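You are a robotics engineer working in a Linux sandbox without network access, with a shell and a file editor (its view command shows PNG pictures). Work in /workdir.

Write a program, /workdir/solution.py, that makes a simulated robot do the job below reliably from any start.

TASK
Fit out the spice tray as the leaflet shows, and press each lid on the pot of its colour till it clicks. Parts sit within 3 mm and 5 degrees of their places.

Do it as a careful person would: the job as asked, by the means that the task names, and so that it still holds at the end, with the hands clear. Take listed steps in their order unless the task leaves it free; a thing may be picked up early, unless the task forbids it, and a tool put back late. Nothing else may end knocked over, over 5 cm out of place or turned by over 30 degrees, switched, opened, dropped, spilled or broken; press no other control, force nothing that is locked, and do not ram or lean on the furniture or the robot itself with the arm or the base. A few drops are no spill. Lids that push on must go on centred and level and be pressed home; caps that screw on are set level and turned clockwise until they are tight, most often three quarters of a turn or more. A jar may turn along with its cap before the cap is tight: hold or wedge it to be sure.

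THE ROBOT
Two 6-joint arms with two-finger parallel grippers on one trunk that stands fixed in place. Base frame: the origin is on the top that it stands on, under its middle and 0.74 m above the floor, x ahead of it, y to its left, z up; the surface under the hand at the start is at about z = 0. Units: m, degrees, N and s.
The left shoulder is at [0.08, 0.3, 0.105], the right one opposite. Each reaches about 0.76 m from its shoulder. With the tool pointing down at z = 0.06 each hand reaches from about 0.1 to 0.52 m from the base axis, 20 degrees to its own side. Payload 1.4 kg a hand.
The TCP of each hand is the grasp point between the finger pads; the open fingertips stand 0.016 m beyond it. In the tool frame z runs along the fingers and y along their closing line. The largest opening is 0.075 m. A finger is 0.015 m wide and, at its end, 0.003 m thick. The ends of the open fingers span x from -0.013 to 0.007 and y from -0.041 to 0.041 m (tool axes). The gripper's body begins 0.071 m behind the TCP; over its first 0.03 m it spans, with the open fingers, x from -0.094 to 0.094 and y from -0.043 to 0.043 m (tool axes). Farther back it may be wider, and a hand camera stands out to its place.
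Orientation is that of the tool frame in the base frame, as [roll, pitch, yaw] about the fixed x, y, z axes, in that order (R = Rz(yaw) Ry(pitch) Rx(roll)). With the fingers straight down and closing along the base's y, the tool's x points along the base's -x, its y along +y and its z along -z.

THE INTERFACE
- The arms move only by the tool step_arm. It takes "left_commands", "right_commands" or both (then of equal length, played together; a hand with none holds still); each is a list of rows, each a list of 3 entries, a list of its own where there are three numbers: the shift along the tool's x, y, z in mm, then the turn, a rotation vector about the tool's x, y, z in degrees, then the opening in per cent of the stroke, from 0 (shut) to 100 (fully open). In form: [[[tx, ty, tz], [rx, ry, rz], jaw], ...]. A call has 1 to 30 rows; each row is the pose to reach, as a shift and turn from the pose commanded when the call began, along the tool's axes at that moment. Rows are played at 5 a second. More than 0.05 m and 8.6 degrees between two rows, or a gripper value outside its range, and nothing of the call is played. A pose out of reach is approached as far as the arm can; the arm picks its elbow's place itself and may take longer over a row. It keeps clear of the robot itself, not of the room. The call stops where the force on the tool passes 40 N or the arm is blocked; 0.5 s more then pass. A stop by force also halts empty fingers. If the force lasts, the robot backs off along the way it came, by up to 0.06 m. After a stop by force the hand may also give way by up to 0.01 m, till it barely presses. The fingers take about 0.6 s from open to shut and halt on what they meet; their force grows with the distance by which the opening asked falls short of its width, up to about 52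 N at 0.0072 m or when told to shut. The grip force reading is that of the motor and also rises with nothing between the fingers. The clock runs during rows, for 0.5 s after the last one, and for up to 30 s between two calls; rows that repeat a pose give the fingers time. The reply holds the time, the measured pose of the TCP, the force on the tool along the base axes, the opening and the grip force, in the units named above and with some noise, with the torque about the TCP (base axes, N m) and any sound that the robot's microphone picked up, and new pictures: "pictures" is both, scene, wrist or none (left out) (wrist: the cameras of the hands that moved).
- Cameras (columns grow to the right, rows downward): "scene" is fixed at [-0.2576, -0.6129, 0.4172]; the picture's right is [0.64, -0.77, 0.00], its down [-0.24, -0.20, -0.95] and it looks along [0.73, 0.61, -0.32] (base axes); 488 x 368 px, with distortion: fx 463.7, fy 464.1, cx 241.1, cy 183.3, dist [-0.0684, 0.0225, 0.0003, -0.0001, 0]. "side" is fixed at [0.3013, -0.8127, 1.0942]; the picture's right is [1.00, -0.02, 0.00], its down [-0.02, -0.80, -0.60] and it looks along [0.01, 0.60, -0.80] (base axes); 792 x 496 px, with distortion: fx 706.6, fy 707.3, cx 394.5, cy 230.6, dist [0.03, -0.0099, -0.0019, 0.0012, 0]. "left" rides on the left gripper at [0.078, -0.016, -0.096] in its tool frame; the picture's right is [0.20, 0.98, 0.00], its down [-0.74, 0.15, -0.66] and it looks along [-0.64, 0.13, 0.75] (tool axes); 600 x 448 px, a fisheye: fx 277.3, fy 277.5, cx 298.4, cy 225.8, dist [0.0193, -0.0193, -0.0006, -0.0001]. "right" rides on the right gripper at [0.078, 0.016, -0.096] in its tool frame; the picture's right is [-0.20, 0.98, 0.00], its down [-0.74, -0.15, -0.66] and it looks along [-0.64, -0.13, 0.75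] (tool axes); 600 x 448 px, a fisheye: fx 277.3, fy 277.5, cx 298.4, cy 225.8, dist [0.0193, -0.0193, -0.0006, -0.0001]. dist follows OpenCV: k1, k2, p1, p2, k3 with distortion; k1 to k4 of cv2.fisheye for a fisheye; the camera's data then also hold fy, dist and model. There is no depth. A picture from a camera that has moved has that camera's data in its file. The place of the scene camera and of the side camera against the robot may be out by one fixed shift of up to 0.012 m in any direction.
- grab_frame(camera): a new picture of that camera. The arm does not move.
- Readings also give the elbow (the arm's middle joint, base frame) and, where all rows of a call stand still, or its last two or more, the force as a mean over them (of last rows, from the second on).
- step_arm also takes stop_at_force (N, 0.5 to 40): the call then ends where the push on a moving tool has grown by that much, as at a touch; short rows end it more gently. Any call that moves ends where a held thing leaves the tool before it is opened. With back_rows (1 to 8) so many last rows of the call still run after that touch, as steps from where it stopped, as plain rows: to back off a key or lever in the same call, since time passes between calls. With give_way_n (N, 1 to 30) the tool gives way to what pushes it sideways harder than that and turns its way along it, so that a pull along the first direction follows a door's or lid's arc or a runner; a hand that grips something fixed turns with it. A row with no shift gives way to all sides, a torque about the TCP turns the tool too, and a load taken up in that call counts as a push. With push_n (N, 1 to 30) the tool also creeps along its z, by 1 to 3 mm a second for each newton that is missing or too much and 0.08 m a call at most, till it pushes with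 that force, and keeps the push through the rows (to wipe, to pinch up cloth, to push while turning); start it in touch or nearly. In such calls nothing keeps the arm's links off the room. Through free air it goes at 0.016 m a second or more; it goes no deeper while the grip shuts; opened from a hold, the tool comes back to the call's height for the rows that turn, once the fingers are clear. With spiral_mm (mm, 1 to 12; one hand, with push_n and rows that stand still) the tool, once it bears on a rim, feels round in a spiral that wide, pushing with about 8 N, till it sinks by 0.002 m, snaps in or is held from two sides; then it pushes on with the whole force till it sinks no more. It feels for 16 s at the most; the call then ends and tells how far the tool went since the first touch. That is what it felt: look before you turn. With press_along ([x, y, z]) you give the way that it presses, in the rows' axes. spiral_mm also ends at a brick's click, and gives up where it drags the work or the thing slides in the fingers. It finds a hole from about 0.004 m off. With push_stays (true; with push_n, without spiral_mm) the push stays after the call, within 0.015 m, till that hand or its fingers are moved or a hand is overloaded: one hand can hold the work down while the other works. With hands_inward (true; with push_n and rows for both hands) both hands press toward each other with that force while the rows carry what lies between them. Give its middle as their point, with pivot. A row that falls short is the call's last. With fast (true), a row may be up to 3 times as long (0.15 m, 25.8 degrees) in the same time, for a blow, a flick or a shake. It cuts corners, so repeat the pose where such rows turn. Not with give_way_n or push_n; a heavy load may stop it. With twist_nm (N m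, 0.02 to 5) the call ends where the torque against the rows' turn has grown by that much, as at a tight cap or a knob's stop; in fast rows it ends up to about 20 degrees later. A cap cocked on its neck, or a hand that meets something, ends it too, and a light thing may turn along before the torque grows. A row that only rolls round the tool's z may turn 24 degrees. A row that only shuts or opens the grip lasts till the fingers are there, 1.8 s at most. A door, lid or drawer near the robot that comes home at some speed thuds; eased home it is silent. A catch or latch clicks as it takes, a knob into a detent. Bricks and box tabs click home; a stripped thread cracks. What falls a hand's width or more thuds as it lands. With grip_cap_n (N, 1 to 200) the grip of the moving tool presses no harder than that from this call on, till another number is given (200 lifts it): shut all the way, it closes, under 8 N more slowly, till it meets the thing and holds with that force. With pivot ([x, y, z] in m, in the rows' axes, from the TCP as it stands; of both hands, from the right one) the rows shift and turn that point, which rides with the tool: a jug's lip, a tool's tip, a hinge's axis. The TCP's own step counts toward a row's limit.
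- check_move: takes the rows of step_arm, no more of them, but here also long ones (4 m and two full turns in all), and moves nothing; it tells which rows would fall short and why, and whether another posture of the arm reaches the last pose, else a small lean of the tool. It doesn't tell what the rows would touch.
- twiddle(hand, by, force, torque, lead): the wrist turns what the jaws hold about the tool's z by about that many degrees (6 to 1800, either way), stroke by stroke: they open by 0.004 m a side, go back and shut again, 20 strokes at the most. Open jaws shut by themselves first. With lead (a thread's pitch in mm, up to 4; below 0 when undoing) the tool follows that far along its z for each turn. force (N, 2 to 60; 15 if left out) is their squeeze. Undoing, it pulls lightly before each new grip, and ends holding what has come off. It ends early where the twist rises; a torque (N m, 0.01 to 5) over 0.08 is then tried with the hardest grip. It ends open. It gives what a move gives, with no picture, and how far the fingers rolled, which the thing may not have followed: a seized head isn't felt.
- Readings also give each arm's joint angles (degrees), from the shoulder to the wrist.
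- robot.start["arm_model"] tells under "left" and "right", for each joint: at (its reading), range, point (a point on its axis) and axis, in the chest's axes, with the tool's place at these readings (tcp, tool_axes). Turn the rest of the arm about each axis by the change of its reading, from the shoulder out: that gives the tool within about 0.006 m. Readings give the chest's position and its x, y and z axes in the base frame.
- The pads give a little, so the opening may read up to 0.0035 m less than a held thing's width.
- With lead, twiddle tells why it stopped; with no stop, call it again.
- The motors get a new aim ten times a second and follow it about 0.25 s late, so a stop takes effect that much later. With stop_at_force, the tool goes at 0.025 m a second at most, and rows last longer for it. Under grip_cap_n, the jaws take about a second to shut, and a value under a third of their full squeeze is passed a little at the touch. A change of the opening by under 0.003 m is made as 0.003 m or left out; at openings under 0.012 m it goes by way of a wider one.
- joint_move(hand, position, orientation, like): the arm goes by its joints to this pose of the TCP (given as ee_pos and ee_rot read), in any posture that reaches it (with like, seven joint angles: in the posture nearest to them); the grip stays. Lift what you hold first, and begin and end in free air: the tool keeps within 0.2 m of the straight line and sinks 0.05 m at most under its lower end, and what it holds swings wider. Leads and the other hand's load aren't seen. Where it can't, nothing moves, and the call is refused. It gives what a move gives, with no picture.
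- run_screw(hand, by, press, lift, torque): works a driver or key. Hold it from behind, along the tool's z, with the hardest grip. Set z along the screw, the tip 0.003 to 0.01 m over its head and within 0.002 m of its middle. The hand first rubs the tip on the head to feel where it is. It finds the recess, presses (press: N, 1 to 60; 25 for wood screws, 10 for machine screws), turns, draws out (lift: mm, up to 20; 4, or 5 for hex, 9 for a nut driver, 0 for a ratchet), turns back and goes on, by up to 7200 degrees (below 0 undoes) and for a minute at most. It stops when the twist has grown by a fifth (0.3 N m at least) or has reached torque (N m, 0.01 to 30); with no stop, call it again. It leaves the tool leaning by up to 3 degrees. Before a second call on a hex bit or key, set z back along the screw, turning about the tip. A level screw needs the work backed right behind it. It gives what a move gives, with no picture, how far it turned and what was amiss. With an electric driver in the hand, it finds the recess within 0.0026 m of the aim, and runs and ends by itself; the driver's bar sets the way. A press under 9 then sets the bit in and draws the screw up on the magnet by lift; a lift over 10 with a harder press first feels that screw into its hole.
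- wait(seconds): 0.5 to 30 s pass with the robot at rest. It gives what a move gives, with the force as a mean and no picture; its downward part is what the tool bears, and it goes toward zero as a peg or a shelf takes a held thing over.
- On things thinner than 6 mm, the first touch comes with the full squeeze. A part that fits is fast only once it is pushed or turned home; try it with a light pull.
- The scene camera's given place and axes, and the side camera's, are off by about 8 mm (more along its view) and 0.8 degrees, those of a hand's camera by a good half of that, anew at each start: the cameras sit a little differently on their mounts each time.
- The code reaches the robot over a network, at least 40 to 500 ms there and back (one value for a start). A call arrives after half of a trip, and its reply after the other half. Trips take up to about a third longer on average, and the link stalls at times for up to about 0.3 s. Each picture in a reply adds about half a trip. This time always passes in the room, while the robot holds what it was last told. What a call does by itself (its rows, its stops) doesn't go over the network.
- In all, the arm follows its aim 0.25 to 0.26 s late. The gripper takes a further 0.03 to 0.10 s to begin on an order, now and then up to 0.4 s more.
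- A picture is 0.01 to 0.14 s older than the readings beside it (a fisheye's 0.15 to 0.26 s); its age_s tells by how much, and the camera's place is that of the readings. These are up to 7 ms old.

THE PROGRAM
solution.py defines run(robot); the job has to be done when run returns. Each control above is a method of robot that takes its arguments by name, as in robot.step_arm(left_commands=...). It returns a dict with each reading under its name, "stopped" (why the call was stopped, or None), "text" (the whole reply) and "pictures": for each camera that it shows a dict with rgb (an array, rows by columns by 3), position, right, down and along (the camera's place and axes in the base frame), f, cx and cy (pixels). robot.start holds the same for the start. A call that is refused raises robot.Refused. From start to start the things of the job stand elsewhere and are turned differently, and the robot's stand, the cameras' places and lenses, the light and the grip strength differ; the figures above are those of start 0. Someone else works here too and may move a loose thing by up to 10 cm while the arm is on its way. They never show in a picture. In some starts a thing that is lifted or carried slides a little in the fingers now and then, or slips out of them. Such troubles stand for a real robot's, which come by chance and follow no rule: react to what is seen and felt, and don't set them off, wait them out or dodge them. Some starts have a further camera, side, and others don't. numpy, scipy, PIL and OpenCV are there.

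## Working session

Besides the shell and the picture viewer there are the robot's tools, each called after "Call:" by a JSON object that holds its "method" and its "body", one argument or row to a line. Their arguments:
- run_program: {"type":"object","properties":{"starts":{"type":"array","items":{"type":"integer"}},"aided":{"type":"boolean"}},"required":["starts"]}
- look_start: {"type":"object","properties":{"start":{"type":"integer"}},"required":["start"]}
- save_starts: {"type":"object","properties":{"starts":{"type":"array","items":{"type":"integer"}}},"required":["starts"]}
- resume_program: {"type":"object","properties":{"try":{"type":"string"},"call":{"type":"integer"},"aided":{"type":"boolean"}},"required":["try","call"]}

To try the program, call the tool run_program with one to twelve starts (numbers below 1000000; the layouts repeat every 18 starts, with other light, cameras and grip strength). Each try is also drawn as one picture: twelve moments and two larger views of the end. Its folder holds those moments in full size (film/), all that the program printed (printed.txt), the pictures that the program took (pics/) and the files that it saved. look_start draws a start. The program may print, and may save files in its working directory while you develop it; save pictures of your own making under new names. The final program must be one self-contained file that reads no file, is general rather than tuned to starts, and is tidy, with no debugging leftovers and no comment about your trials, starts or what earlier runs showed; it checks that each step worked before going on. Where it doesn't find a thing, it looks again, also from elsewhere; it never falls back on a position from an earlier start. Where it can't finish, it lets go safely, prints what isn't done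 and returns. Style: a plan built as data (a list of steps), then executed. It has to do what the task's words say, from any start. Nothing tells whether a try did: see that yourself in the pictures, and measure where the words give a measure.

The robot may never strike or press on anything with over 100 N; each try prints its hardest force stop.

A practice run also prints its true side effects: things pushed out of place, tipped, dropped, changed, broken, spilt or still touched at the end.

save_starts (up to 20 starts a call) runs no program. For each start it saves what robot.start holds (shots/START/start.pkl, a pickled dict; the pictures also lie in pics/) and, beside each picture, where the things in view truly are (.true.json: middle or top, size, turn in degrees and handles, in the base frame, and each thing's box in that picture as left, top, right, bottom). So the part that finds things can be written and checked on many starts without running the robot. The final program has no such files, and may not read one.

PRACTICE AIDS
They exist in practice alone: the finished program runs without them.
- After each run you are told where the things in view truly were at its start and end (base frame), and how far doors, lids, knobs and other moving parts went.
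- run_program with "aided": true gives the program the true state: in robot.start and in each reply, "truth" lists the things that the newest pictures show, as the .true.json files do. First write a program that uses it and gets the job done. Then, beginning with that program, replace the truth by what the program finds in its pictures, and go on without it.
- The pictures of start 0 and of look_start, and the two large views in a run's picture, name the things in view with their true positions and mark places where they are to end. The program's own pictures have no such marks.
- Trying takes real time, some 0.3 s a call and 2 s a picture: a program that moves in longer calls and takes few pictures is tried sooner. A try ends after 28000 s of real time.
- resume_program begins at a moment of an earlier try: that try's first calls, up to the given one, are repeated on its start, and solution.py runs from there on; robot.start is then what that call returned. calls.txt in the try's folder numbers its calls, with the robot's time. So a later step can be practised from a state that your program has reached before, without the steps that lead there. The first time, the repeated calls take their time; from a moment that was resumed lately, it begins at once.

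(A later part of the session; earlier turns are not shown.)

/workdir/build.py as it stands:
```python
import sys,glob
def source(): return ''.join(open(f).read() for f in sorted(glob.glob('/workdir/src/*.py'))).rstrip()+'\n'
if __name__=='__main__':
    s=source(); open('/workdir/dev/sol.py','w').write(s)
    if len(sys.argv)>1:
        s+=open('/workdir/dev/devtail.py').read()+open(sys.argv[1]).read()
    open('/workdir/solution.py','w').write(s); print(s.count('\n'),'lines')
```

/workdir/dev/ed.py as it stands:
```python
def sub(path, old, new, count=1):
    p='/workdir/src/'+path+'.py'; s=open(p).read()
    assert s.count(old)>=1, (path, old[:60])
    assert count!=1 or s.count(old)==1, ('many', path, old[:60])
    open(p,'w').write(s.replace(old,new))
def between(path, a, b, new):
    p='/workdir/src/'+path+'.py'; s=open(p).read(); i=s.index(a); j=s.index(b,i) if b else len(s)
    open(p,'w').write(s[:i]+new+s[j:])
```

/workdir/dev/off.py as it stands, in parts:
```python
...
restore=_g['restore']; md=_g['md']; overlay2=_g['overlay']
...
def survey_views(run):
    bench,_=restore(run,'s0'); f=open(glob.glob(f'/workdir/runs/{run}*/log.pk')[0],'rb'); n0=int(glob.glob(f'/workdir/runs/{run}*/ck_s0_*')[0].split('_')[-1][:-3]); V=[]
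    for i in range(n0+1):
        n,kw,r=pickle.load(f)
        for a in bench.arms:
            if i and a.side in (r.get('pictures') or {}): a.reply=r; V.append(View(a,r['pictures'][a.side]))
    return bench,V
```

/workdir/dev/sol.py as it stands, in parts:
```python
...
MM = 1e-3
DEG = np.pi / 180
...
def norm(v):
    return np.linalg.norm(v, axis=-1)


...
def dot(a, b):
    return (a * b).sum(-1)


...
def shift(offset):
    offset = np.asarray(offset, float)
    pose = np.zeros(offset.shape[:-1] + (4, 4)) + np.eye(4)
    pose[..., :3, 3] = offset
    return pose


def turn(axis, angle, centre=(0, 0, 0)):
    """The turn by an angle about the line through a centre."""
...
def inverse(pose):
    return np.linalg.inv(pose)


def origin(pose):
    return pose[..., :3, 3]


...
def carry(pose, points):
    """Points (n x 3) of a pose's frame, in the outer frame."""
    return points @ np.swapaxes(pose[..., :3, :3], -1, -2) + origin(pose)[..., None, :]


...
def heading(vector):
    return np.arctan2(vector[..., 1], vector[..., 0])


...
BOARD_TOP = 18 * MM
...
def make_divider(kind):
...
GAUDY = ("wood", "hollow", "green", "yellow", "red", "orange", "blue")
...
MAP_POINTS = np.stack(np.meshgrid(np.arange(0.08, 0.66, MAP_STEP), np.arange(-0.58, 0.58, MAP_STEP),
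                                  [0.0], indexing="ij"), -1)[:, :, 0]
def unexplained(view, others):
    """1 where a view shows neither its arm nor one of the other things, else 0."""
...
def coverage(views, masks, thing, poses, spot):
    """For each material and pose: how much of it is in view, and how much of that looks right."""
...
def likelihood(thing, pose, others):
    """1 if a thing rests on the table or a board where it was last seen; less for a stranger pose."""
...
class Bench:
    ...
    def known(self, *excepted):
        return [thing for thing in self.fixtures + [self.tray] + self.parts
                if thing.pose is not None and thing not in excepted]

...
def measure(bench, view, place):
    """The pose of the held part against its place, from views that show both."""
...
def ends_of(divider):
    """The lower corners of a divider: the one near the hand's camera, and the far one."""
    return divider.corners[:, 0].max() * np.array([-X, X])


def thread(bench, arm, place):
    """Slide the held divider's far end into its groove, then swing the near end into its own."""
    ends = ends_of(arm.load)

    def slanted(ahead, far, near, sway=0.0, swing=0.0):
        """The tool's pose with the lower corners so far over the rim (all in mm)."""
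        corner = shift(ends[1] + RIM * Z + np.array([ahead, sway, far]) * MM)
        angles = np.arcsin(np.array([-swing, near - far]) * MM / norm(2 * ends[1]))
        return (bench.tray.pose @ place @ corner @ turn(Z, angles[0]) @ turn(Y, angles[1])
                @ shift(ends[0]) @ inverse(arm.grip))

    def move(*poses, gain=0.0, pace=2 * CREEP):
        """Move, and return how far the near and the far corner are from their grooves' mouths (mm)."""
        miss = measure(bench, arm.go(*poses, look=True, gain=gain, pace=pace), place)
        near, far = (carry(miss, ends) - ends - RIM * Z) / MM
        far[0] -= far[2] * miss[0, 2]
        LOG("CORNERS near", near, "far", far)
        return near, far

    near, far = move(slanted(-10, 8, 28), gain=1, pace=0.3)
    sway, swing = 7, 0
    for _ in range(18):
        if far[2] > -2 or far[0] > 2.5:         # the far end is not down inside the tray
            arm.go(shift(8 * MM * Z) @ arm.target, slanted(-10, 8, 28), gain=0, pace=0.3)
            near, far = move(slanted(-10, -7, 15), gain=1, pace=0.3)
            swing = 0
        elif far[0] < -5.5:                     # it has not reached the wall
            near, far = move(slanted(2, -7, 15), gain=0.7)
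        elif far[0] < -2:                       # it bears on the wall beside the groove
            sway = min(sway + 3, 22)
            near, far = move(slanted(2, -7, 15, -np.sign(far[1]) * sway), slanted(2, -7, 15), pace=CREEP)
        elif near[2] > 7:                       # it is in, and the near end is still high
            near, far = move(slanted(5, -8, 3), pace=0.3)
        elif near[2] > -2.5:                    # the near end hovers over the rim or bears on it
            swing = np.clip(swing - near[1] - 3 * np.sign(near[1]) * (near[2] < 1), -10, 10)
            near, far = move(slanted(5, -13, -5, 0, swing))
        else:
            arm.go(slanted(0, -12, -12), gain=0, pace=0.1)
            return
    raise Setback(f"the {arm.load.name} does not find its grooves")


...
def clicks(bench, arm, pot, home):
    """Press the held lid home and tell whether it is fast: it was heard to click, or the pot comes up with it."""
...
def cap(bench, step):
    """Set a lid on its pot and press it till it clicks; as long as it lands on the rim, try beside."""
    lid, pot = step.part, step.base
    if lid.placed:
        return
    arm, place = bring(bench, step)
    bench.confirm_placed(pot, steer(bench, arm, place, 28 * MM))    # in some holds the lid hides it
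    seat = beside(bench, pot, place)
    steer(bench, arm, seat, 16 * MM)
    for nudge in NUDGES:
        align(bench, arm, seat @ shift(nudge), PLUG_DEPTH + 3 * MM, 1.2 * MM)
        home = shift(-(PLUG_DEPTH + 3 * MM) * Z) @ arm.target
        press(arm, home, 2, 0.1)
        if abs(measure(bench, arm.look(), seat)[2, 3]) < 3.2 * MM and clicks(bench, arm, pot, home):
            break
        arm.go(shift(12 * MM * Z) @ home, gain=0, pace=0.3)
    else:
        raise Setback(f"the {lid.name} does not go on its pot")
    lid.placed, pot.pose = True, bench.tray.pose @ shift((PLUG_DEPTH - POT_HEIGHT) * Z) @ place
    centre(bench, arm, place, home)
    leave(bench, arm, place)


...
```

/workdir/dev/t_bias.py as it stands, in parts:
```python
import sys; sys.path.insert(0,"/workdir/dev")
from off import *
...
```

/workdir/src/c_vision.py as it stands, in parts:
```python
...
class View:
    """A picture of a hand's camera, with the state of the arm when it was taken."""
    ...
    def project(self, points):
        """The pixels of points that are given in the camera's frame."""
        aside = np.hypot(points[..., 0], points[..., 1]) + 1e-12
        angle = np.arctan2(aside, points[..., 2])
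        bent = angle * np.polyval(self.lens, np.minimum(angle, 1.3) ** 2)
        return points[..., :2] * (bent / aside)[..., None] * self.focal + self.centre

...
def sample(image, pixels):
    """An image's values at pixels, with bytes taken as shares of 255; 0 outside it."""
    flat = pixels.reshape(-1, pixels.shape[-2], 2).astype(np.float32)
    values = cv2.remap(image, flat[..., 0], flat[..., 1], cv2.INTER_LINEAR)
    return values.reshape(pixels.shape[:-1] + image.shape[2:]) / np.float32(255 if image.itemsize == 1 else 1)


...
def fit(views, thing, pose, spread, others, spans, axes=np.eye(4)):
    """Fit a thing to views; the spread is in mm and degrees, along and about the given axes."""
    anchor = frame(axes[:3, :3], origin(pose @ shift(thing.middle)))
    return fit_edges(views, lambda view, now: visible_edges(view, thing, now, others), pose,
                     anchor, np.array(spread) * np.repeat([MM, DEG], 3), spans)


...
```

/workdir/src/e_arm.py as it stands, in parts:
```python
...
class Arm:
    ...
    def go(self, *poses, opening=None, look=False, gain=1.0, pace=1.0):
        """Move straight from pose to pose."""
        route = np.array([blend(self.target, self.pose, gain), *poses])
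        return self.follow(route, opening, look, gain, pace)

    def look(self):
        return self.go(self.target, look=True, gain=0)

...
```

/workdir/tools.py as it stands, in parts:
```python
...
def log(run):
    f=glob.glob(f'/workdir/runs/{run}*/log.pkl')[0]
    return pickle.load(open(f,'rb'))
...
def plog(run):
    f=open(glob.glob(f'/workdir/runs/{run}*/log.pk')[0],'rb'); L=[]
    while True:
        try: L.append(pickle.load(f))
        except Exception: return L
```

```bash
cd /workdir && cat > /tmp/e.py <<'EOF'
import sys; sys.path.insert(0,'/workdir/dev')
from ed import *
sub('i_skills','''    ends = ends_of(arm.load)

    def slanted(''','''    ends = ends_of(arm.load)
    sink = 0            # how much lower to aim (mm), as friction in the joints holds the hand up

    def slanted(''')
sub('i_skills','np.array([ahead, sway, far]) * MM','np.array([ahead, sway, far - min(sink, 12)]) * MM')
sub('i_skills','''            arm.go(shift(8 * MM * Z) @ arm.target, slanted(-10, 8, 28), gain=0, pace=0.3)
            near, far = move(slanted(-10, -7, 15), gain=1, pace=0.3)
            swing = 0
''','''            swing = sink = 0
            arm.go(shift(8 * MM * Z) @ arm.target, slanted(-10, 8, 28), gain=0, pace=0.3)
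            near, far = move(slanted(-10, -7, 15), gain=1, pace=0.3)
''')
sub('i_skills','''            near, far = move(slanted(5, -8, 3), pace=0.3)
''','''            near, far = move(slanted(5, -8, 3), pace=0.3)
            sink += 4 * (near[2] > 7)
''')
sub('i_skills','''            near, far = move(slanted(5, -13, -5, 0, swing))
''','''            near, far = move(slanted(5, -13, -5, 0, swing))
            sink += 3 * (near[2] > 1.5)
''')
EOF
python /tmp/e.py; for s in 105 110; do n=$(grep -n "plan black lid" runs/042_start$s/dev.txt | head -1 | cut -d: -f1); echo == $s; tail -n +$n runs/042_start$s/dev.txt | grep -v "tray tray" | awk '/checkpoint/{exit} {print}' | grep "placed\|measure\|press\|SETB\|grasp" | cut -c1-130 | head -52; done
```

```text
== 105
[380 t746] grasp miss [-0.85 -0.    1.32 -0.01 -0.57  0.04] width 0.0144 57.3
[382 t752] measure [ 0.5  -1.18 45.96 -0.26 -0.65  0.58] F [-0.1 -0.1 -1.3]
[383 t754] measure [-1.   -0.55 28.92 -0.35 -0.13  0.08] F [1.5 0.6 0.6]
[383 t754] placed black pot l moved [-1.   2.8  0.   0.  -0.   0. ] z 6.9 tilt 0.2 [0.75]
[384 t757] measure [-1.23  0.43 12.11  0.26  0.16  0.07] F [ 0.7 -0.9  0.6]
[389 t762] measure [ 0.02 -0.25  6.97  0.15  0.21  0.15] F [-0.5 -0.8  0. ]
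[390 t765] press 2 [ 0.8 -0.4  3.9] False [ 2.55  0.15 -5.39  0.19  0.76 -0.18]
[391 t766] measure [-0.14  0.06  6.86 -0.13  0.85  0.34] F [ 0.9 -0.4  4.1]
[395 t772] measure [ 0.59 -0.63  6.74 -0.   -0.42 -0.06] F [-0.8  0.3 -0.1]
[396 t775] press 2 [0.2 0.8 4.6] False [ 2.56  0.01 -5.99  0.16  0.56 -0.08]
[397 t776] measure [ 3.29 -0.59  6.52 -0.2   0.56  0.24] F [1.3 0.1 5.4]
[400 t781] measure [ 0.82 -0.57  6.83 -0.23 -0.55 -0.03] F [-1.1  0.4  1.1]
[401 t784] press 2 [1.3 1.1 5.4] False [ 2.57  0.02 -6.21  0.43  0.16 -0.06]
[402 t785] measure [ 5.48 -0.45  6.8  -0.48  0.25  0.34] F [1.4 0.3 4.6]
[406 t790] measure [ 0.66 -0.5   7.08  0.05 -0.25 -0.03] F [-0.4  0.1 -0.2]
[407 t793] press 2 [0.8 0.1 4.1] False [ 2.16 -1.81 -3.21  0.38  0.15  0.15]
[408 t794] measure [-4.76 -1.64  3.43 -0.44  0.01 -0.15] F [ 1.3 -0.2  4.3]
[415 t802] measure [ 0.08  0.1   6.78 -0.05 -0.04 -0.11] F [ 0.  -0.4  0.1]
[416 t804] press 2 [-0.1 -0.3  4.7] False [ 2.56  0.22 -6.24  0.25  0.22  0.03]
[417 t806] measure [-0.14  2.69  6.38 -0.19  0.44  0.02] F [0.1 0.3 3.6]
[423 t813] measure [ 2.92 -0.71  7.09  0.04 -9.55  0.2 ] F [-0.3  0.1  0.7]
[430 t821] measure [-2.02  1.15  8.16  0.24  0.46 -0.15] F [-0.9 -0.2 -0.8]
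[435 t826] measure [-0.23  0.01  8.43 -0.07  8.52  0.11] F [ 0.1 -0.3  0.2]
[436 t829] press 2 [-0.3  0.9  4. ] False [ 3.63  0.26 -5.17  0.56  0.35  0.23]
[437 t830] measure [-0.02 -2.88  7.1  -0.54  7.33  0.17] F [0.  0.1 3.7]
[438 t833] SETBACK the black lid does not go on its pot
[444 t840] measure [ 0.43 -0.47 39.57 -0.15  0.29  0.07] F [0.5 1.7 0.9]
[445 t843] measure [ 1.05 -1.17 29.7  -0.39 -0.08  0.23] F [ 0.9 -0.8  0.6]
[445 t843] placed black pot l moved [-2.  -2.6 -0.   0.  -0.   0. ] z 7.3 tilt 0.2 [0.66]
[446 t846] measure [ 0.18  1.74 11.01  0.39 -0.07  0.17] F [ 0.9 -0.4  1. ]
[450 t851] measure [-0.58  0.04  8.25 -0.28  0.03 -0.22] F [ 1.2 -0.6 -0.8]
[451 t853] press 2 [ 1.9 -0.9  3.1] False [ 1.09 -0.07 -1.91  0.3   0.03  0.12]
[452 t854] measure [-1.09 -0.02  2.98 -0.4   0.02 -0.03] F [ 0.9 -0.9  3.4]
[453 t858] press 21 [-0.2  1.3 20.2] True [-4.28  1.16  4.05 -0.65 -0.96 -0.22]
[454 t862] press 2 [0.  1.4 2.1] False [-0.94  0.65  0.24  0.13  0.03 -0.15]
[455 t863] placed black lid l moved [-0.4 -0.6  0.  -0.   0.   0. ] z 44.0 tilt 0.1 [0.71]
[461 t870] press 2 [-0.8  0.9  2.3] False [-0.98 -1.11 -0.56 -0.17 -0.5   0.1 ]
[462 t871] placed black lid l moved [-0.2 -0.1  0.  -0.   0.  -0. ] z 43.8 tilt 0.2 [0.76]
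== 110
[351 t865] grasp miss [0.02 0.01 3.07 0.03 0.17 0.18] width 0.0144 54.1
[353 t873] measure [ 0.22 19.95 44.14  4.75 -0.55  0.21] F [-1.2  1.6 -1.4]
[354 t876] measure [-0.23 -6.62 22.07 -1.79  0.1  -0.28] F [-0.3 -0.5  0.1]
[354 t876] placed black pot l moved [ 0.5 -0.3 -0.  -0.   0.  -0. ] z 9.3 tilt 0.2 [0.87]
[355 t879] measure [ -2.   -15.53  17.79  -2.99   0.31  -0.15] F [ 1.1 -0.6  0.4]
[359 t886] measure [ 0.96  0.25  8.19  0.06 -0.1   0.09] F [ 0.3 -1.2  0.6]
[360 t889] press 2 [-0.5 -0.9  2.1] False [ 0.02 -0.2   1.15  0.29 -0.13 -0.13]
[361 t891] measure [-1.22 -0.65 -3.3  -0.27 -3.79  0.17] F [ 1.5 -0.7  1.2]
[364 t897] measure [ 1.87  0.54 10.14  0.09  1.77 -0.03] F [-0.9  0.3 -0.8]
[371 t908] measure [ 0.9  -0.05  7.73  0.11  0.04 -0.13] F [ 1.2 -1.4  1.1]
[372 t912] press 2 [-0.4 -0.4  3.3] False [-1.11 -2.25 -2.81  0.01 -0.21  0.07]
[373 t913] measure [ 4.11 -2.28  3.21  0.08 -0.09 -0.14] F [ 0.8 -0.5  2.6]
[381 t925] measure [-0.12  0.03  7.64 -0.19 -0.09  0.02] F [0.1 0.  0. ]
[382 t929] press 2 [-0.7  0.1  4.9] False [-1.72 -0.24 -2.84  0.09 -0.05 -0.15]
[383 t930] measure [ 5.43 -0.3   3.68 -0.02 -0.46  0.24] F [0.9 0.4 3.9]
[391 t942] measure [ 1.33  0.5   8.84 -0.21  0.03 -0.26] F [ 1.3  0.1 -0.6]
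[394 t947] measure [ 1.04 -0.08  7.38  0.25  0.94 -0.18] F [-0.5  0.1 -1. ]
[395 t951] press 2 [-0.5  0.   3.4] False [-0.79  0.15 -2.74 -0.4   0.06  0.04]
[396 t952] measure [-3.24  0.49  3.42  0.37  1.14  0.04] F [-0.5 -1.7  3.3]
[406 t967] measure [ 1.76 -0.02  6.87  0.01 -3.03 -0.01] F [-0.6  1.1 -0.2]
[409 t973] measure [-2.61 -0.17 11.07  0.17  3.29  0.55] F [-1.1  1.9 -0.5]
[414 t981] measure [ 1.48 -0.27  7.38 -0.15  0.03 -0.27] F [ 0.5 -0.7  0.3]
[419 t990] measure [-1.25 -0.06  9.71  0.17 -0.02  0.11] F [-0.3  0.6 -0.8]
[420 t993] press 2 [-1.5  3.6  1.6] False [-0.89  1.37 -3.2  -0.55  0.05  0.05]
[421 t994] measure [-0.95  4.37  3.8   0.73 -2.47  0.12] F [-0.5  0.9  1.5]
[429 t1007] measure [ 0.95 -0.63  7.12  0.16  0.93  0.11] F [-0.4 -0.7  0.2]
[432 t1012] measure [-0.46 -0.19  8.42  0.15  0.06 -0.32] F [ 0.6 -1.4 -0.4]
[433 t1015] press 2 [-0.3 -1.6  4.3] False [-0.05 -2.08 -3.03  0.08 -0.05  0.32]
[434 t1016] measure [-0.78 -4.48  3.69  0.06 -0.07 -0.24] F [ 0.8 -2.   3.9]
[435 t1019] SETBACK the black lid does not go on its pot
[441 t1032] measure [  2.14  46.77  42.47  -0.12  -0.11 -89.77] F [ 1.8 -2.7  1. ]
[443 t1044] measure [ 7.88 15.62 26.64  3.28 -1.23  0.24] F [-0.1 -0.7 -0.2]
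[443 t1044] placed black pot l moved [ 0.1  0.6  0.   0.   0.  -0. ] z 8.4 tilt 0.2 [0.79]
[444 t1047] measure [ 3.15  1.06 13.88  0.19 -0.17  0.41] F [ 0.1 -0.1 -0.2]
[449 t1055] measure [-1.1  -0.45  8.99 -0.1   0.17 -0.1 ] F [ 0.  -0.1 -0.2]
[454 t1062] measure [-0.85 -0.12  8.72  0.02  0.08 -0.09] F [-1.   0.6 -0.2]
[455 t1066] press 2 [ 0.5 -0.2  3.9] False [-0.87 -0.07 -0.01 -0.11 -0.44 -0.06]
[456 t1068] measure [ 0.62  0.31  0.12  0.12 -0.4   0.05] F [-0.1 -0.3  2.3]
[457 t1072] press 21 [-0.4  0.5 19.4] True [-1.79  2.24  5.81 -1.01 -0.62 -0.13]
[458 t1076] press 2 [-0.8  0.6  0.5] False [-0.85 -0.04  1.45 -0.51 -0.64 -0.14]
[459 t1077] placed black lid l moved [-0.1 -0.5 -0.  -0.   0.  -0. ] z 44.8 tilt 0.3 [0.56]
```

```bash
cd /workdir && cat > /tmp/e.py <<'EOF'
import sys; sys.path.insert(0,'/workdir/dev')
from ed import *
sub('i_skills','''        if abs(measure(bench, arm.look(), seat)[2, 3]) < 3.2 * MM and clicks(bench, arm, pot, home):''','''        if -5 * MM < measure(bench, arm.look(), seat)[2, 3] < 3.2 * MM and clicks(bench, arm, pot, home):''')
EOF
python /tmp/e.py; grep -v "stock.* pot\|stock.* lid" runs/042_start107/dev.txt | awk '/checkpoint s1/{exit} {print}' | cut -c1-140 | head -50
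```

```text
[16 t52] calibration 0.9023442654103739 3.084174619146716 [ 0.66 -0.27 -0.25 -2.74 -0.34  4.63 -2.09  0.62 -0.33  0.97 -0.02 -0.84]
[16 t52] calibration 0.9004810966239101 3.0780608300721712 [ 0.65 -0.27 -0.25 -2.74 -0.36  4.62 -2.1   0.6  -0.29  0.94 -0.03 -0.85]
[16 t52] calibration 0.9007359662391233 3.0773197202112423 [ 0.66 -0.27 -0.24 -2.75 -0.35  4.62 -2.1   0.6  -0.31  0.95 -0.03 -0.85]
[18 t66] again 0.5580119316983546 0.86731315
[18 t66] leaflet [550.  70.   0.] 5.1361284
[18 t66] box [ 398. -468.    0.] 3.2545815
[18 t66] stock short divider [418. 298.  35.] tilt 0 [0.36]
[18 t66] stock short divider [460. 269.  34.] tilt 1 [0.3]
[18 t66] stock long divider [535. 299.   2.] tilt 90 [0.15]
[18 t66] checkpoint s0
[22 t110] find long divider [461. 324.  34.] tilt 1 [0.21]
[25 t123] find long divider [458. 297.  33.] tilt 1 [0.39]
[34 t152] stock long divider [458. 297.  32.] tilt 1 [0.41]
[34 t152] stock short divider [415. 298.  33.] tilt 1 [0.42]
[34 t152] stock short divider [500. 296.  32.] tilt 1 [0.37]
[38 t194] find long divider [460. 296.  31.] tilt 1 [0.45]
[47 t222] stock long divider [460. 296.  32.] tilt 1 [0.42]
[47 t222] stock short divider [417. 297.  32.] tilt 1 [0.4]
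[47 t222] stock short divider [503. 295.  31.] tilt 1 [0.37]
[47 t222] SETBACK the long divider is not in sight
[55 t270] find long divider [459. 296.  32.] tilt 1 [0.47]
[57 t0] plan long divider ('left', np.float64(1.1))
[58 t279] confirm long divider l moved [-0.6  2.7 -0.7 -0.5 -0.8  0. ] z 17.3 tilt 0.5 [0.82 0.29]
[59 t280] confirm long divider l moved [ 0.3 -1.  -0.1  0.2 -0.  -0.1] z 17.2 tilt 0.6 [0.87 0.3 ]
[62 t285] grasp miss [-0.28 -0.    1.67 -0.    0.05 -0.  ] width 0.003 50.8
[63 t286] load long divider l moved [ 1.5 -0.1 -1.4  0.   0.8 -0. ] z 48.8 tilt 0.5 [0.84]
[63 t286] put 0.4028260789754428
[64 t293] tray tray l moved [-1.3 -1.2  1.6 -0.6 -0.1 -0.3] z 1.6 tilt 0.6 [0.78]
[64 t293] load long divider l moved [ 0.2 -0.1  0.3  0.  -0.1 -0. ] z 53.0 tilt 0.8 [0.95]
[64 t293] measure [-1.26  2.59 43.4   0.62  0.39  0.33] F [-0.1  0.9  1.4]
[66 t299] tray tray l moved [-0.3  0.8  0.   0.3  0.   0. ] z 1.6 tilt 0.4 [0.81]
[67 t0] witness tray r moved [ 4.1 -0.7  1.6  0.7  0.5 -0.1] z 3.2 tilt 0.6 [0.75]
[67 t0] load long divider l moved [ 0.2 -0.   1.1 -0.  -0.5 -0. ] z 55.0 tilt 5.4 [0.74]
[67 t0] measure [-8.71 -0.99 45.43 -0.31  5.8   0.11] F [-0.6  0.4 -1.3]
[67 t0] CORNERS near [-8.28 -1.12 26.07] far [-10.04  -0.85   8.79]
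[69 t303] tray tray l moved [-0.1 -0.5 -0.   0.1  0.  -0. ] z 1.6 tilt 0.3 [0.83]
[70 t0] witness tray r moved [ 4.3 -0.3  1.7  0.7  0.5 -0.1] z 3.3 tilt 0.6 [0.72]
[70 t0] load long divider l moved [-0.2  0.   0.4 -0.  -0.5  0. ] z 39.5 tilt 6.7 [0.8]
[70 t0] measure [-9.36 -0.04 29.94  0.14  6.99  0.14] F [-0.2 -0.1  0.8]
[70 t0] CORNERS near [-8.73 -0.25 12.34] far [-8.97  0.18 -8.46]
[71 t307] tray tray l moved [-0.3 -0.6  0.2 -0.2 -0.1 -0.1] z 1.7 tilt 0.5 [0.81]
[72 t0] witness tray r moved [ 4.8  0.2  1.6  0.9  0.5 -0. ] z 3.4 tilt 0.6 [0.73]
[72 t0] load long divider l moved [ 0.2 -0.  -0.  -0.  -0.2  0. ] z 42.1 tilt 8.2 [0.79]
[72 t0] measure [-3.99 -1.24 32.41 -0.74  8.64  0.27] F [0.4 1.6 0.3]
[72 t0] CORNERS near [-3.02 -1.56 17.25] far [-3.7  -0.92 -8.44]
[73 t314] tray tray l moved [0.4 0.1 0.3 0.1 0.1 0.1] z 2.0 tilt 0.4 [0.81]
[74 t0] witness tray r moved [5.  0.  1.2 0.9 0.7 0. ] z 3.1 tilt 0.8 [0.73]
[74 t0] load long divider l moved [ 0.  -0.  -0.4  0.  -0.  -0. ] z 39.9 tilt 8.0 [0.82]
[74 t0] measure [-0.35 -0.42 29.91 -0.4   8.42 -0.05] F [0.9 0.3 0.8]
[74 t0] CORNERS near [ 0.57 -0.29 14.43] far [  0.28  -0.54 -10.61]
```

```bash
cd /workdir && sed -n '60,90p' dev/off.py && cat > /tmp/t.py <<'EOF'
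import sys; sys.path.insert(0,'/workdir/dev')
from off import *
run='042_start107'
L=plog(run); bench,_=restore(run,'s0')
ims=[]
idx=[i for i in range(48,59) if 'left' in (L[i][2].get('pictures') or {})]
print(idx)
for i in idx[-4:]:
    arm=bench.arms[0]; arm.reply=L[i][2]; v=View(arm,L[i][2]['pictures']['left'])
    a=np.clip(v.image*1.3,0,255).astype(np.uint8); w=cv2.cvtColor(v.likeness['wood'],cv2.COLOR_GRAY2RGB)
    ims.append(np.vstack([a[:330,60:540],w[:330,60:540]]))
    th=make_divider('long divider'); pose=shift([.459,.296,.018])@turn(Z,-90*DEG)
    pose,s=fit([v],th,pose,(4,4,2,1,1,3),[],(8,4,3,2))
    seen,right=coverage([v],[v.masks[False]],th,pose[None],origin(pose))
    loc=inverse(v.pose)@pose; m,p,n=th.skin[0]; P=carry(loc,p); f=-dot(n@loc[:3,:3].T,P)>0
    hsv=sample(cv2.cvtColor(v.image/255,cv2.COLOR_RGB2HSV),v.project(P[f]))
    print(i,s,right.sum()/seen.sum(),np.percentile(hsv,[10,50,90],axis=0).T)
cv2.imwrite('pics/m.png',np.hstack(ims)[...,::-1])
EOF
python /tmp/t.py
```

```text
        im=overlay2(v,[(t,t.pose,[o for o in items if o is not t]) for t in items],scale,box)
        cv2.putText(im,str(n),(5,18),0,.6,(255,255,0),2); ims.append(im)
    mosaic(ims,cols,out)
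def logged(run,base,sel=None):
    """(view, thing at logged pose in view's world, what, n) of logged fits"""
    L=plog(run); ck=sorted(glob.glob(f'/workdir/runs/{run}*/ck_*')); bench=_g['_U'](open(ck[0],'rb')).load()[1][0]; last=None
    for f in fits(run):
        if sel and not sel(f): continue
        if last!=f[0]:
            i=f[0]-base; r=L[i][2]; arm=[a for a in bench.arms if a.side==f[3]][0]; arm.reply=r if 'clock' in r and f[3]+'_ee_pos' in r else L[i-1][2]; v=View(arm,r['pictures'][f[3]]); last=f[0]
        th=thing_named(f[2]); th.pose=v.pose@inverse(f[4])@f[7]; arm.load=th if f[1]=='load' else None
        yield v,th,f[1],f[0]
_g['LOG']=lambda *a: None
def survey_views(run):
    bench,_=restore(run,'s0'); f=open(glob.glob(f'/workdir/runs/{run}*/log.pk')[0],'rb'); n0=int(glob.glob(f'/workdir/runs/{run}*/ck_s0_*')[0].split('_')[-1][:-3]); V=[]
    for i in range(n0+1):
        n,kw,r=pickle.load(f)
        for a in bench.arms:
            if i and a.side in (r.get('pictures') or {}): a.reply=r; V.append(View(a,r['pictures'][a.side]))
    return bench,V
[49, 53, 54, 55, 58]
53 0.8756842 0.9252218109423367 [[35.07 36.77 38.06]
 [ 0.39  0.44  0.48]
 [ 0.29  0.46  0.64]]
54 0.66338384 0.856202621965949 [[35.1  36.5  38.74]
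 [ 0.39  0.45  0.52]
 [ 0.27  0.42  0.59]]
55 0.83923715 0.8781223894788236 [[34.79 36.34 38.06]
 [ 0.41  0.45  0.5 ]
 [ 0.27  0.46  0.61]]
58 0.8209005 0.8588987886768318 [[34.33 36.3  38.34]
 [ 0.39  0.45  0.51]
 [ 0.22  0.34  0.57]]
```

View /workdir/pics/m.png

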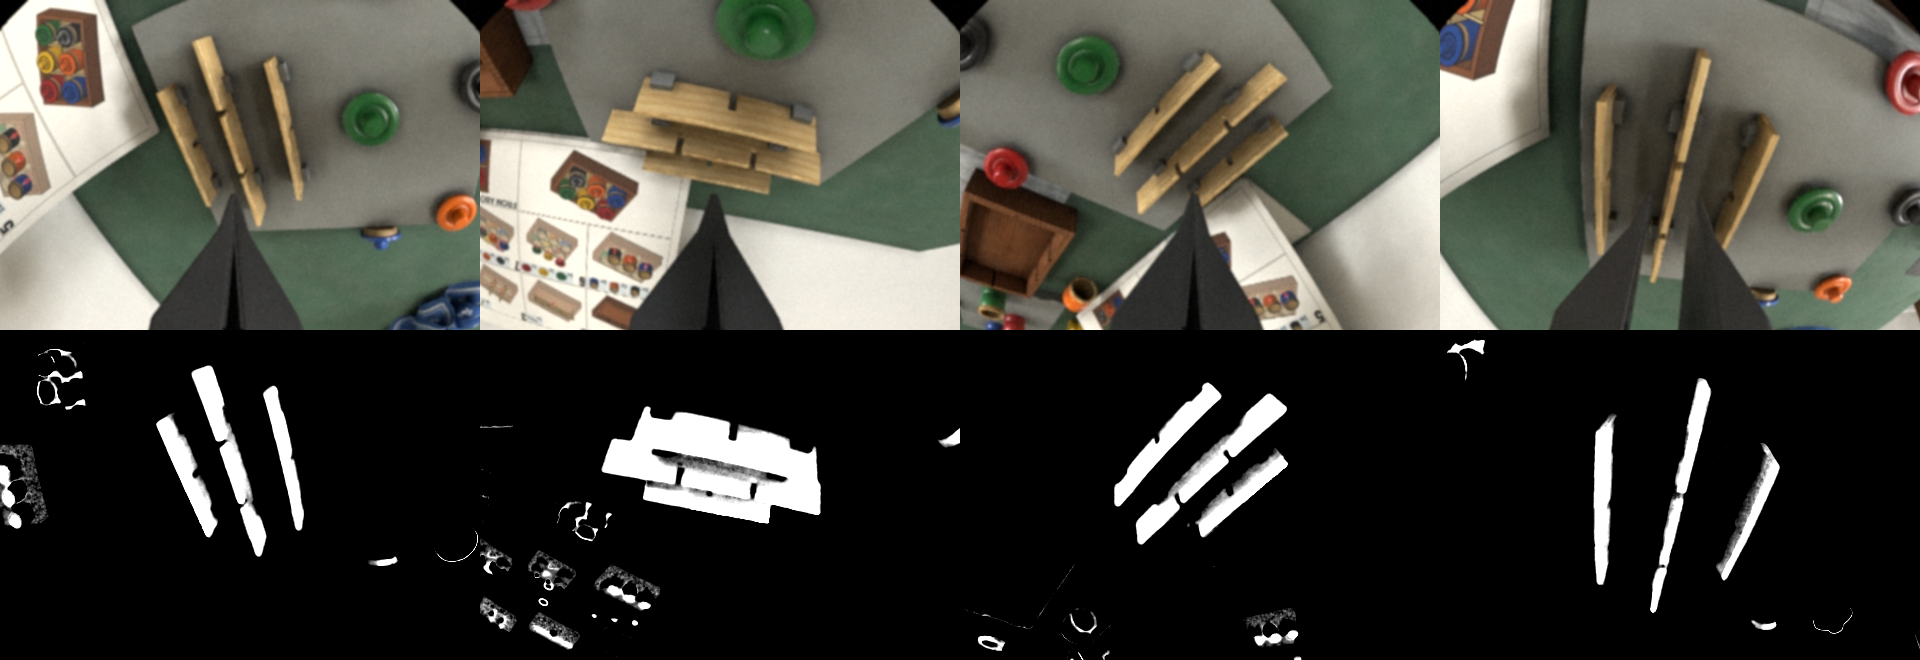

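```bash
cd /workdir && cat > /tmp/t.py <<'EOF'
import sys; sys.path.insert(0,'/workdir/dev')
from off import *
import glob
for d in sorted(glob.glob('runs/042_*'))+sorted(glob.glob('runs/040_*')):
    run=d.split('/')[1]
    bench,_=restore(run,'s0')
    print(run,[(origin(b.pose)[:2]/MM).round().tolist()+[round(heading(b.pose[:3,0])/DEG)] for b in bench.fixtures if b.kind=='board'], [ (round(p.merit,2), p.pose is not None and round(likelihood(p,p.pose,bench.known(p)),2)) for p in bench.parts[:3]])
bench,V=survey_views('042_start107')
ims=[]
for v in V:
    if v.arm.side=='left' and len(ims)<4:
        b=[b for b in bench.fixtures if b.kind=='board'][1]
        im=overlay2(v,[(b,b.pose,[])],1); w=cv2.cvtColor(v.likeness['board'],cv2.COLOR_GRAY2RGB)
        ims.append(cv2.resize(np.vstack([im,w]),None,fx=.75,fy=.75))
cv2.imwrite('pics/m.png',np.hstack(ims)[...,::-1])
EOF
python /tmp/t.py
```

```text
042_start103 [[313.0, -247.0, 2], [313.0, 255.0, -2]] [(np.float64(0.59), np.float64(1.0)), (np.float64(0.54), np.float64(1.0)), (np.float64(0.55), np.float64(1.0))]
042_start104 [[339.0, -342.0, 2], [378.0, 153.0, -1]] [(np.float64(0.64), np.float64(1.0)), (np.float64(0.68), np.float64(1.0)), (np.float64(0.52), np.float64(1.0))]
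042_start105 [[322.0, -275.0, 1], [371.0, 203.0, 1]] [(np.float64(0.57), np.float64(1.0)), (np.float64(0.69), np.float64(1.0)), (np.float64(0.58), np.float64(1.0))]
042_start106 [[366.0, -344.0, -2], [373.0, 151.0, -1]] [(np.float64(0.66), np.float64(1.0)), (np.float64(0.7), np.float64(1.0)), (np.float64(0.55), np.float64(1.0))]
042_start107 [[398.0, -199.0, 3], [673.0, -0.0, -3]] [(np.float64(0.15), np.float64(1.0)), (np.float64(0.36), np.float64(0.65)), (np.float64(0.3), np.float64(0.65))]
042_start108 [[396.0, -288.0, 6], [373.0, 207.0, 0]] [(np.float64(0.61), np.float64(1.0)), (np.float64(0.68), np.float64(1.0)), (np.float64(0.5), np.float64(1.0))]
042_start109 [[346.0, -230.0, -1], [346.0, 261.0, 1]] [(np.float64(0.36), np.float64(1.0)), (np.float64(0.52), np.float64(1.0)), (np.float64(0.5), np.float64(1.0))]
042_start110 [[362.0, -283.0, 1], [354.0, 212.0, 1]] [(np.float64(0.65), np.float64(1.0)), (np.float64(0.72), np.float64(1.0)), (np.float64(0.43), np.float64(1.0))]Traceback (most recent call last):
  File "/tmp/t.py", line 6, in <module>
    bench,_=restore(run,'s0')
            ~~~~~~~^^^^^^^^^^
  File "<string>", line 32, in restore
IndexError: list index out of range
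```

View /workdir/pics/m.png

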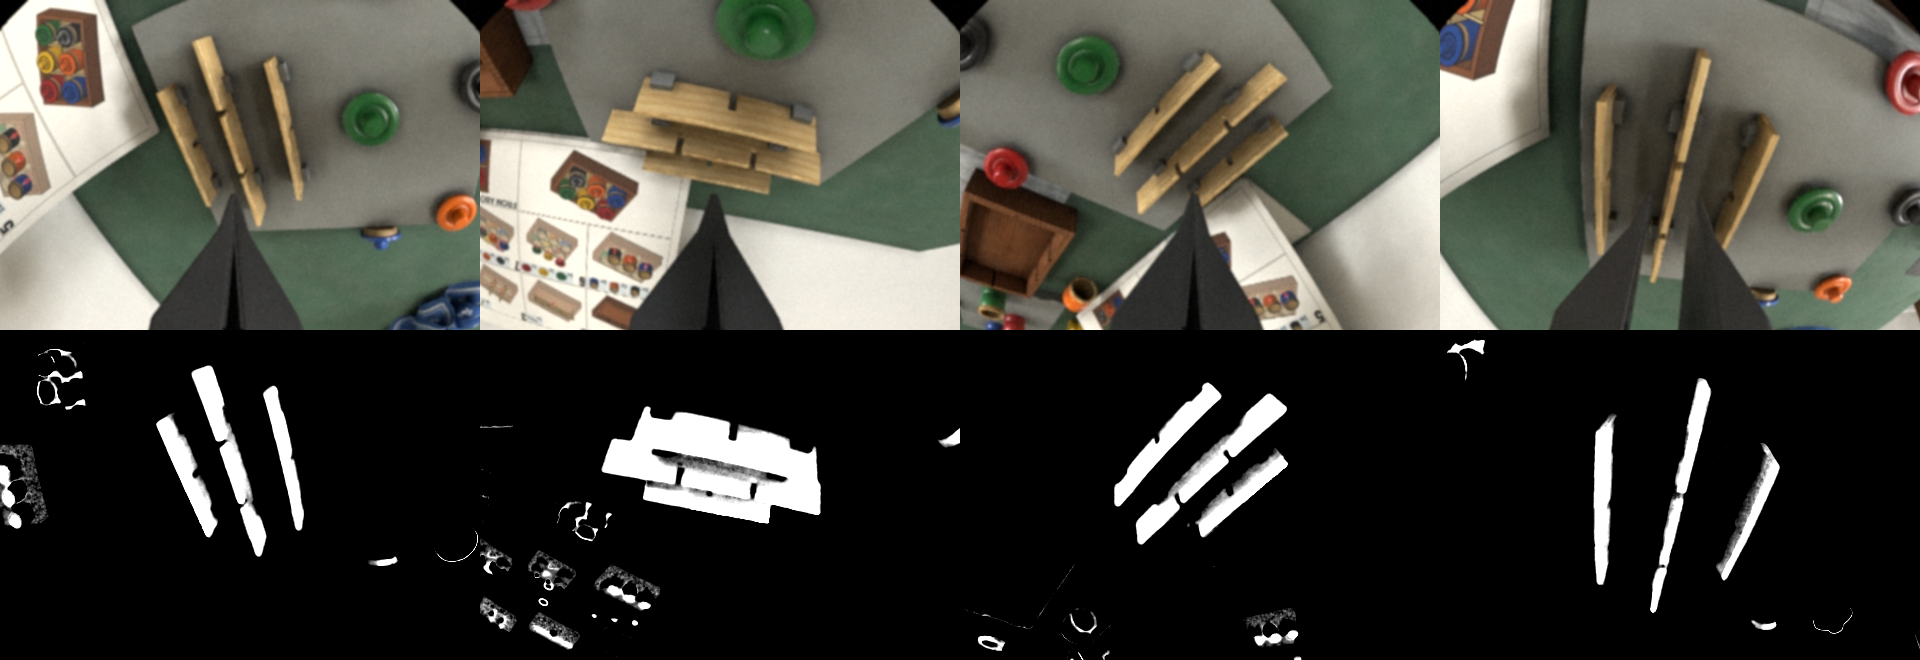

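```bash
cd /workdir && cat > /tmp/t.py <<'EOF'
import sys; sys.path.insert(0,'/workdir/dev')
from off import *
bench,V=survey_views('042_start107')
ims=[]
for v in V:
    if v.arm.side=='left' and len(ims)<4:
        im=np.clip(v.image*1.3,0,255).astype(np.uint8); w=cv2.cvtColor(v.likeness['board'],cv2.COLOR_GRAY2RGB)
        ims.append(cv2.resize(np.vstack([im,w]),None,fx=.75,fy=.75))
        P=carry(inverse(v.pose),np.array([(x,y,.018) for x in (.27,.3,.37,.5) for y in (.22,.25,.36,.4)]))
        hsv=sample(cv2.cvtColor(v.image/255,cv2.COLOR_RGB2HSV),v.project(P)); m=sample(v.masks[False],v.project(P))>.9
        print(np.median(hsv[m],0), v.arm.balance)
cv2.imwrite('pics/m.png',np.hstack(ims)[...,::-1])
EOF
python /tmp/t.py
```

```text
[52.05  0.1   0.35] [1.09 1.03 0.99]
[49.34  0.09  0.38] [1.09 1.03 0.99]
[51.95  0.11  0.39] [1.09 1.03 0.99]
[50.96  0.1   0.39] [1.09 1.03 0.99]
```

View /workdir/pics/m.png

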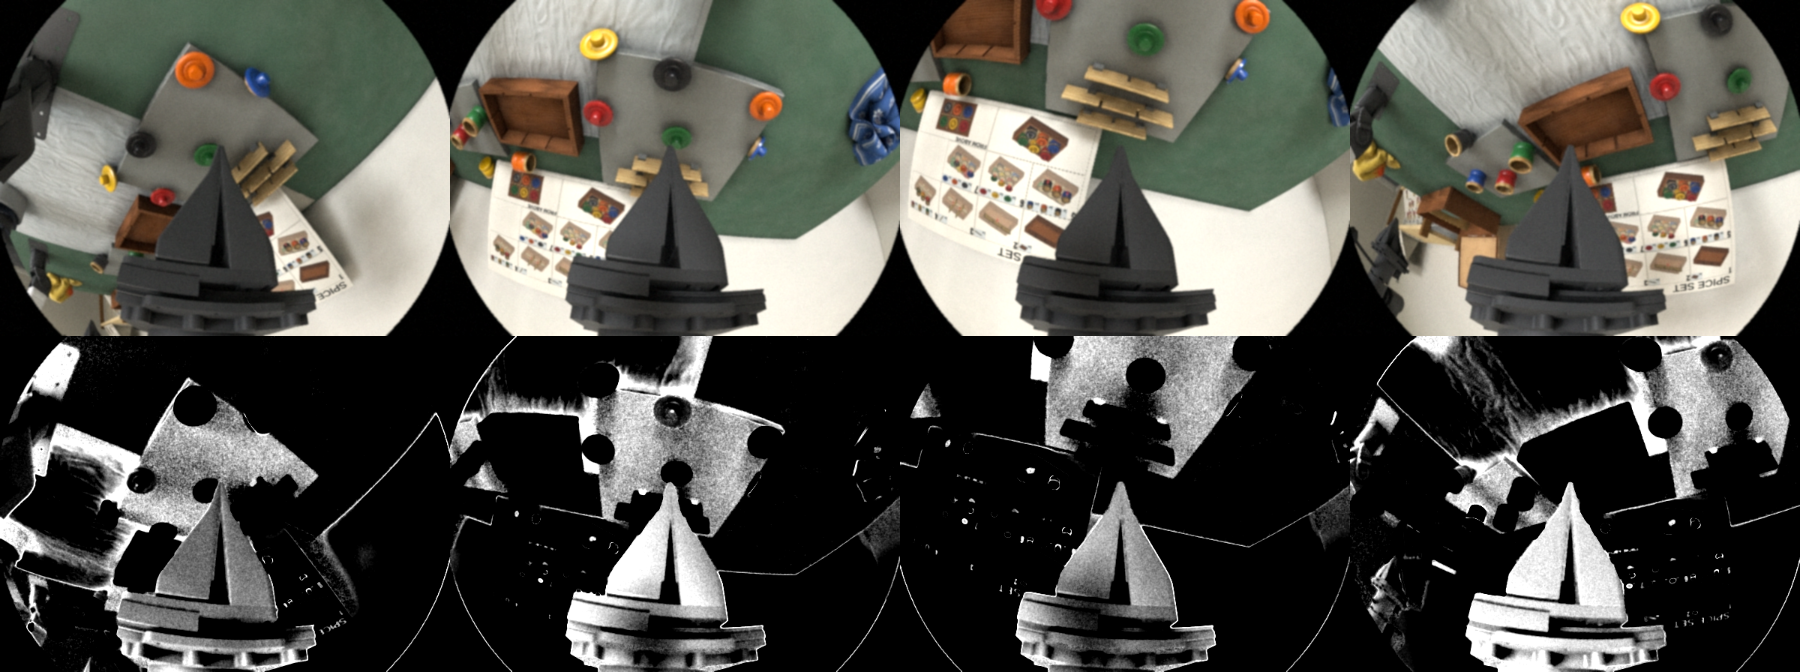

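```bash
cd /workdir && ls -d runs/*/ | while read d; do [ -f $d/log.pk ] && ls $d/ck_s0_* >/dev/null 2>&1 && echo -n "$(basename $d) "; done; echo; du -sh runs; df -h /workdir | tail -1; ls dev/t_*.py | tr '\n' ' '
```

```text
017_start0 025_start36 025_start38 025_start40 025_start41 026_start42 026_start43 026_start44 026_start45 026_start46 026_start47 028_start46 029_start48 029_start52 029_start54 029_start55 030_start56 030_start67 030_start69 030_start71 032_start74 032_start76 032_start77 032_start85 032_start87 032_start89 033_start57 033_start60 033_start61 033_start62 033_start63 033_start64 033_start65 033_start68 036_start100 036_start102 036_start90 036_start93 036_start97 036_start99 040_start53 040_start58 040_start72 040_start75 040_start78 041_start200 041_start201 041_start202 041_start203 041_start204 041_start205 041_start206 042_start103 042_start104 042_start105 042_start106 042_start107 042_start108 042_start109 042_start110 
17G	runs
/dev/vda        252G   19G   63G  23% /
dev/t_17.py dev/t_bias.py dev/t_black.py dev/t_board.py dev/t_board2.py dev/t_box.py dev/t_cal.py dev/t_col.py dev/t_col2.py dev/t_dim2.py dev/t_dim3.py dev/t_final.py dev/t_final2.py dev/t_find.py dev/t_fric.py dev/t_lab.py dev/t_leaf.py dev/t_lid.py dev/t_lid2.py dev/t_lid3.py dev/t_lidtilt.py dev/t_map.py dev/t_mem.py dev/t_moved.py dev/t_plan.py dev/t_pw.py dev/t_refit.py dev/t_seat.py dev/t_slid.py dev/t_slip.py dev/t_stair.py dev/t_stair2.py dev/t_stiff.py dev/t_tray0.py dev/t_trim.py dev/t_w.py dev/t_zoom.py 
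```

```bash
cd /workdir && cat > dev/t_board3.py <<'EOF'
import sys; sys.path.insert(0,'/workdir/dev')
from off import *
import glob, pickle, re
RUNS=[d.split('/')[1] for d in sorted(glob.glob('runs/0[234]*_start*')) if glob.glob(d+'/ck_s0_*') and os.path.exists(d+'/log.pk')]
k=int(sys.argv[1]); out={}
for run in RUNS[k::2]:
    try: bench,V=survey_views(run)
    except Exception as e: print(run,'skip',repr(e)[:60]); continue
    s=int(run.split('start')[1]); row=[]
    boards=[b for b in bench.fixtures if b.kind=='board']
    others=[t for t in bench.fixtures if t.kind!='board']+[bench.tray]
    for arm,b in zip(bench.arms[::-1],boards):
        views=[v for v in V if v.arm is arm][:7]
        masks=[unexplained(v,others)*(1-np.max([v.likeness[m] for m in GAUDY],0)/np.float32(255)) for v in views]
        H=[cv2.cvtColor(v.image/255,cv2.COLOR_RGB2HSV) for v in views]
        pix=[v.project(carry(inverse(v.pose),MAP_POINTS+BOARD_TOP*Z)) for v in views]
        W=np.array([sample(m,p)/norm(carry(inverse(v.pose),MAP_POINTS+BOARD_TOP*Z))**2 for m,p,v in zip(masks,pix,views)]).astype(np.float16)
        S=np.array([sample(v.image,p) for v,p in zip(views,pix)]).astype(np.uint8)
        row.append((W,S,b.pose,arm.outward))
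    out[run]=row
pickle.dump(out,open('/tmp/boards%d.pk'%k,'wb'))
EOF
(python dev/t_board3.py 0 & python dev/t_board3.py 1; wait) 2>&1 | tail; ls -la /tmp/boards*.pk
```

```text
028_start46 skip KeyError('right_ee_rot')
-rw-r--r-- 1 agent agent 85968174 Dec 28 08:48 /tmp/boards0.pk
-rw-r--r-- 1 agent agent 85968173 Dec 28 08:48 /tmp/boards1.pk
```

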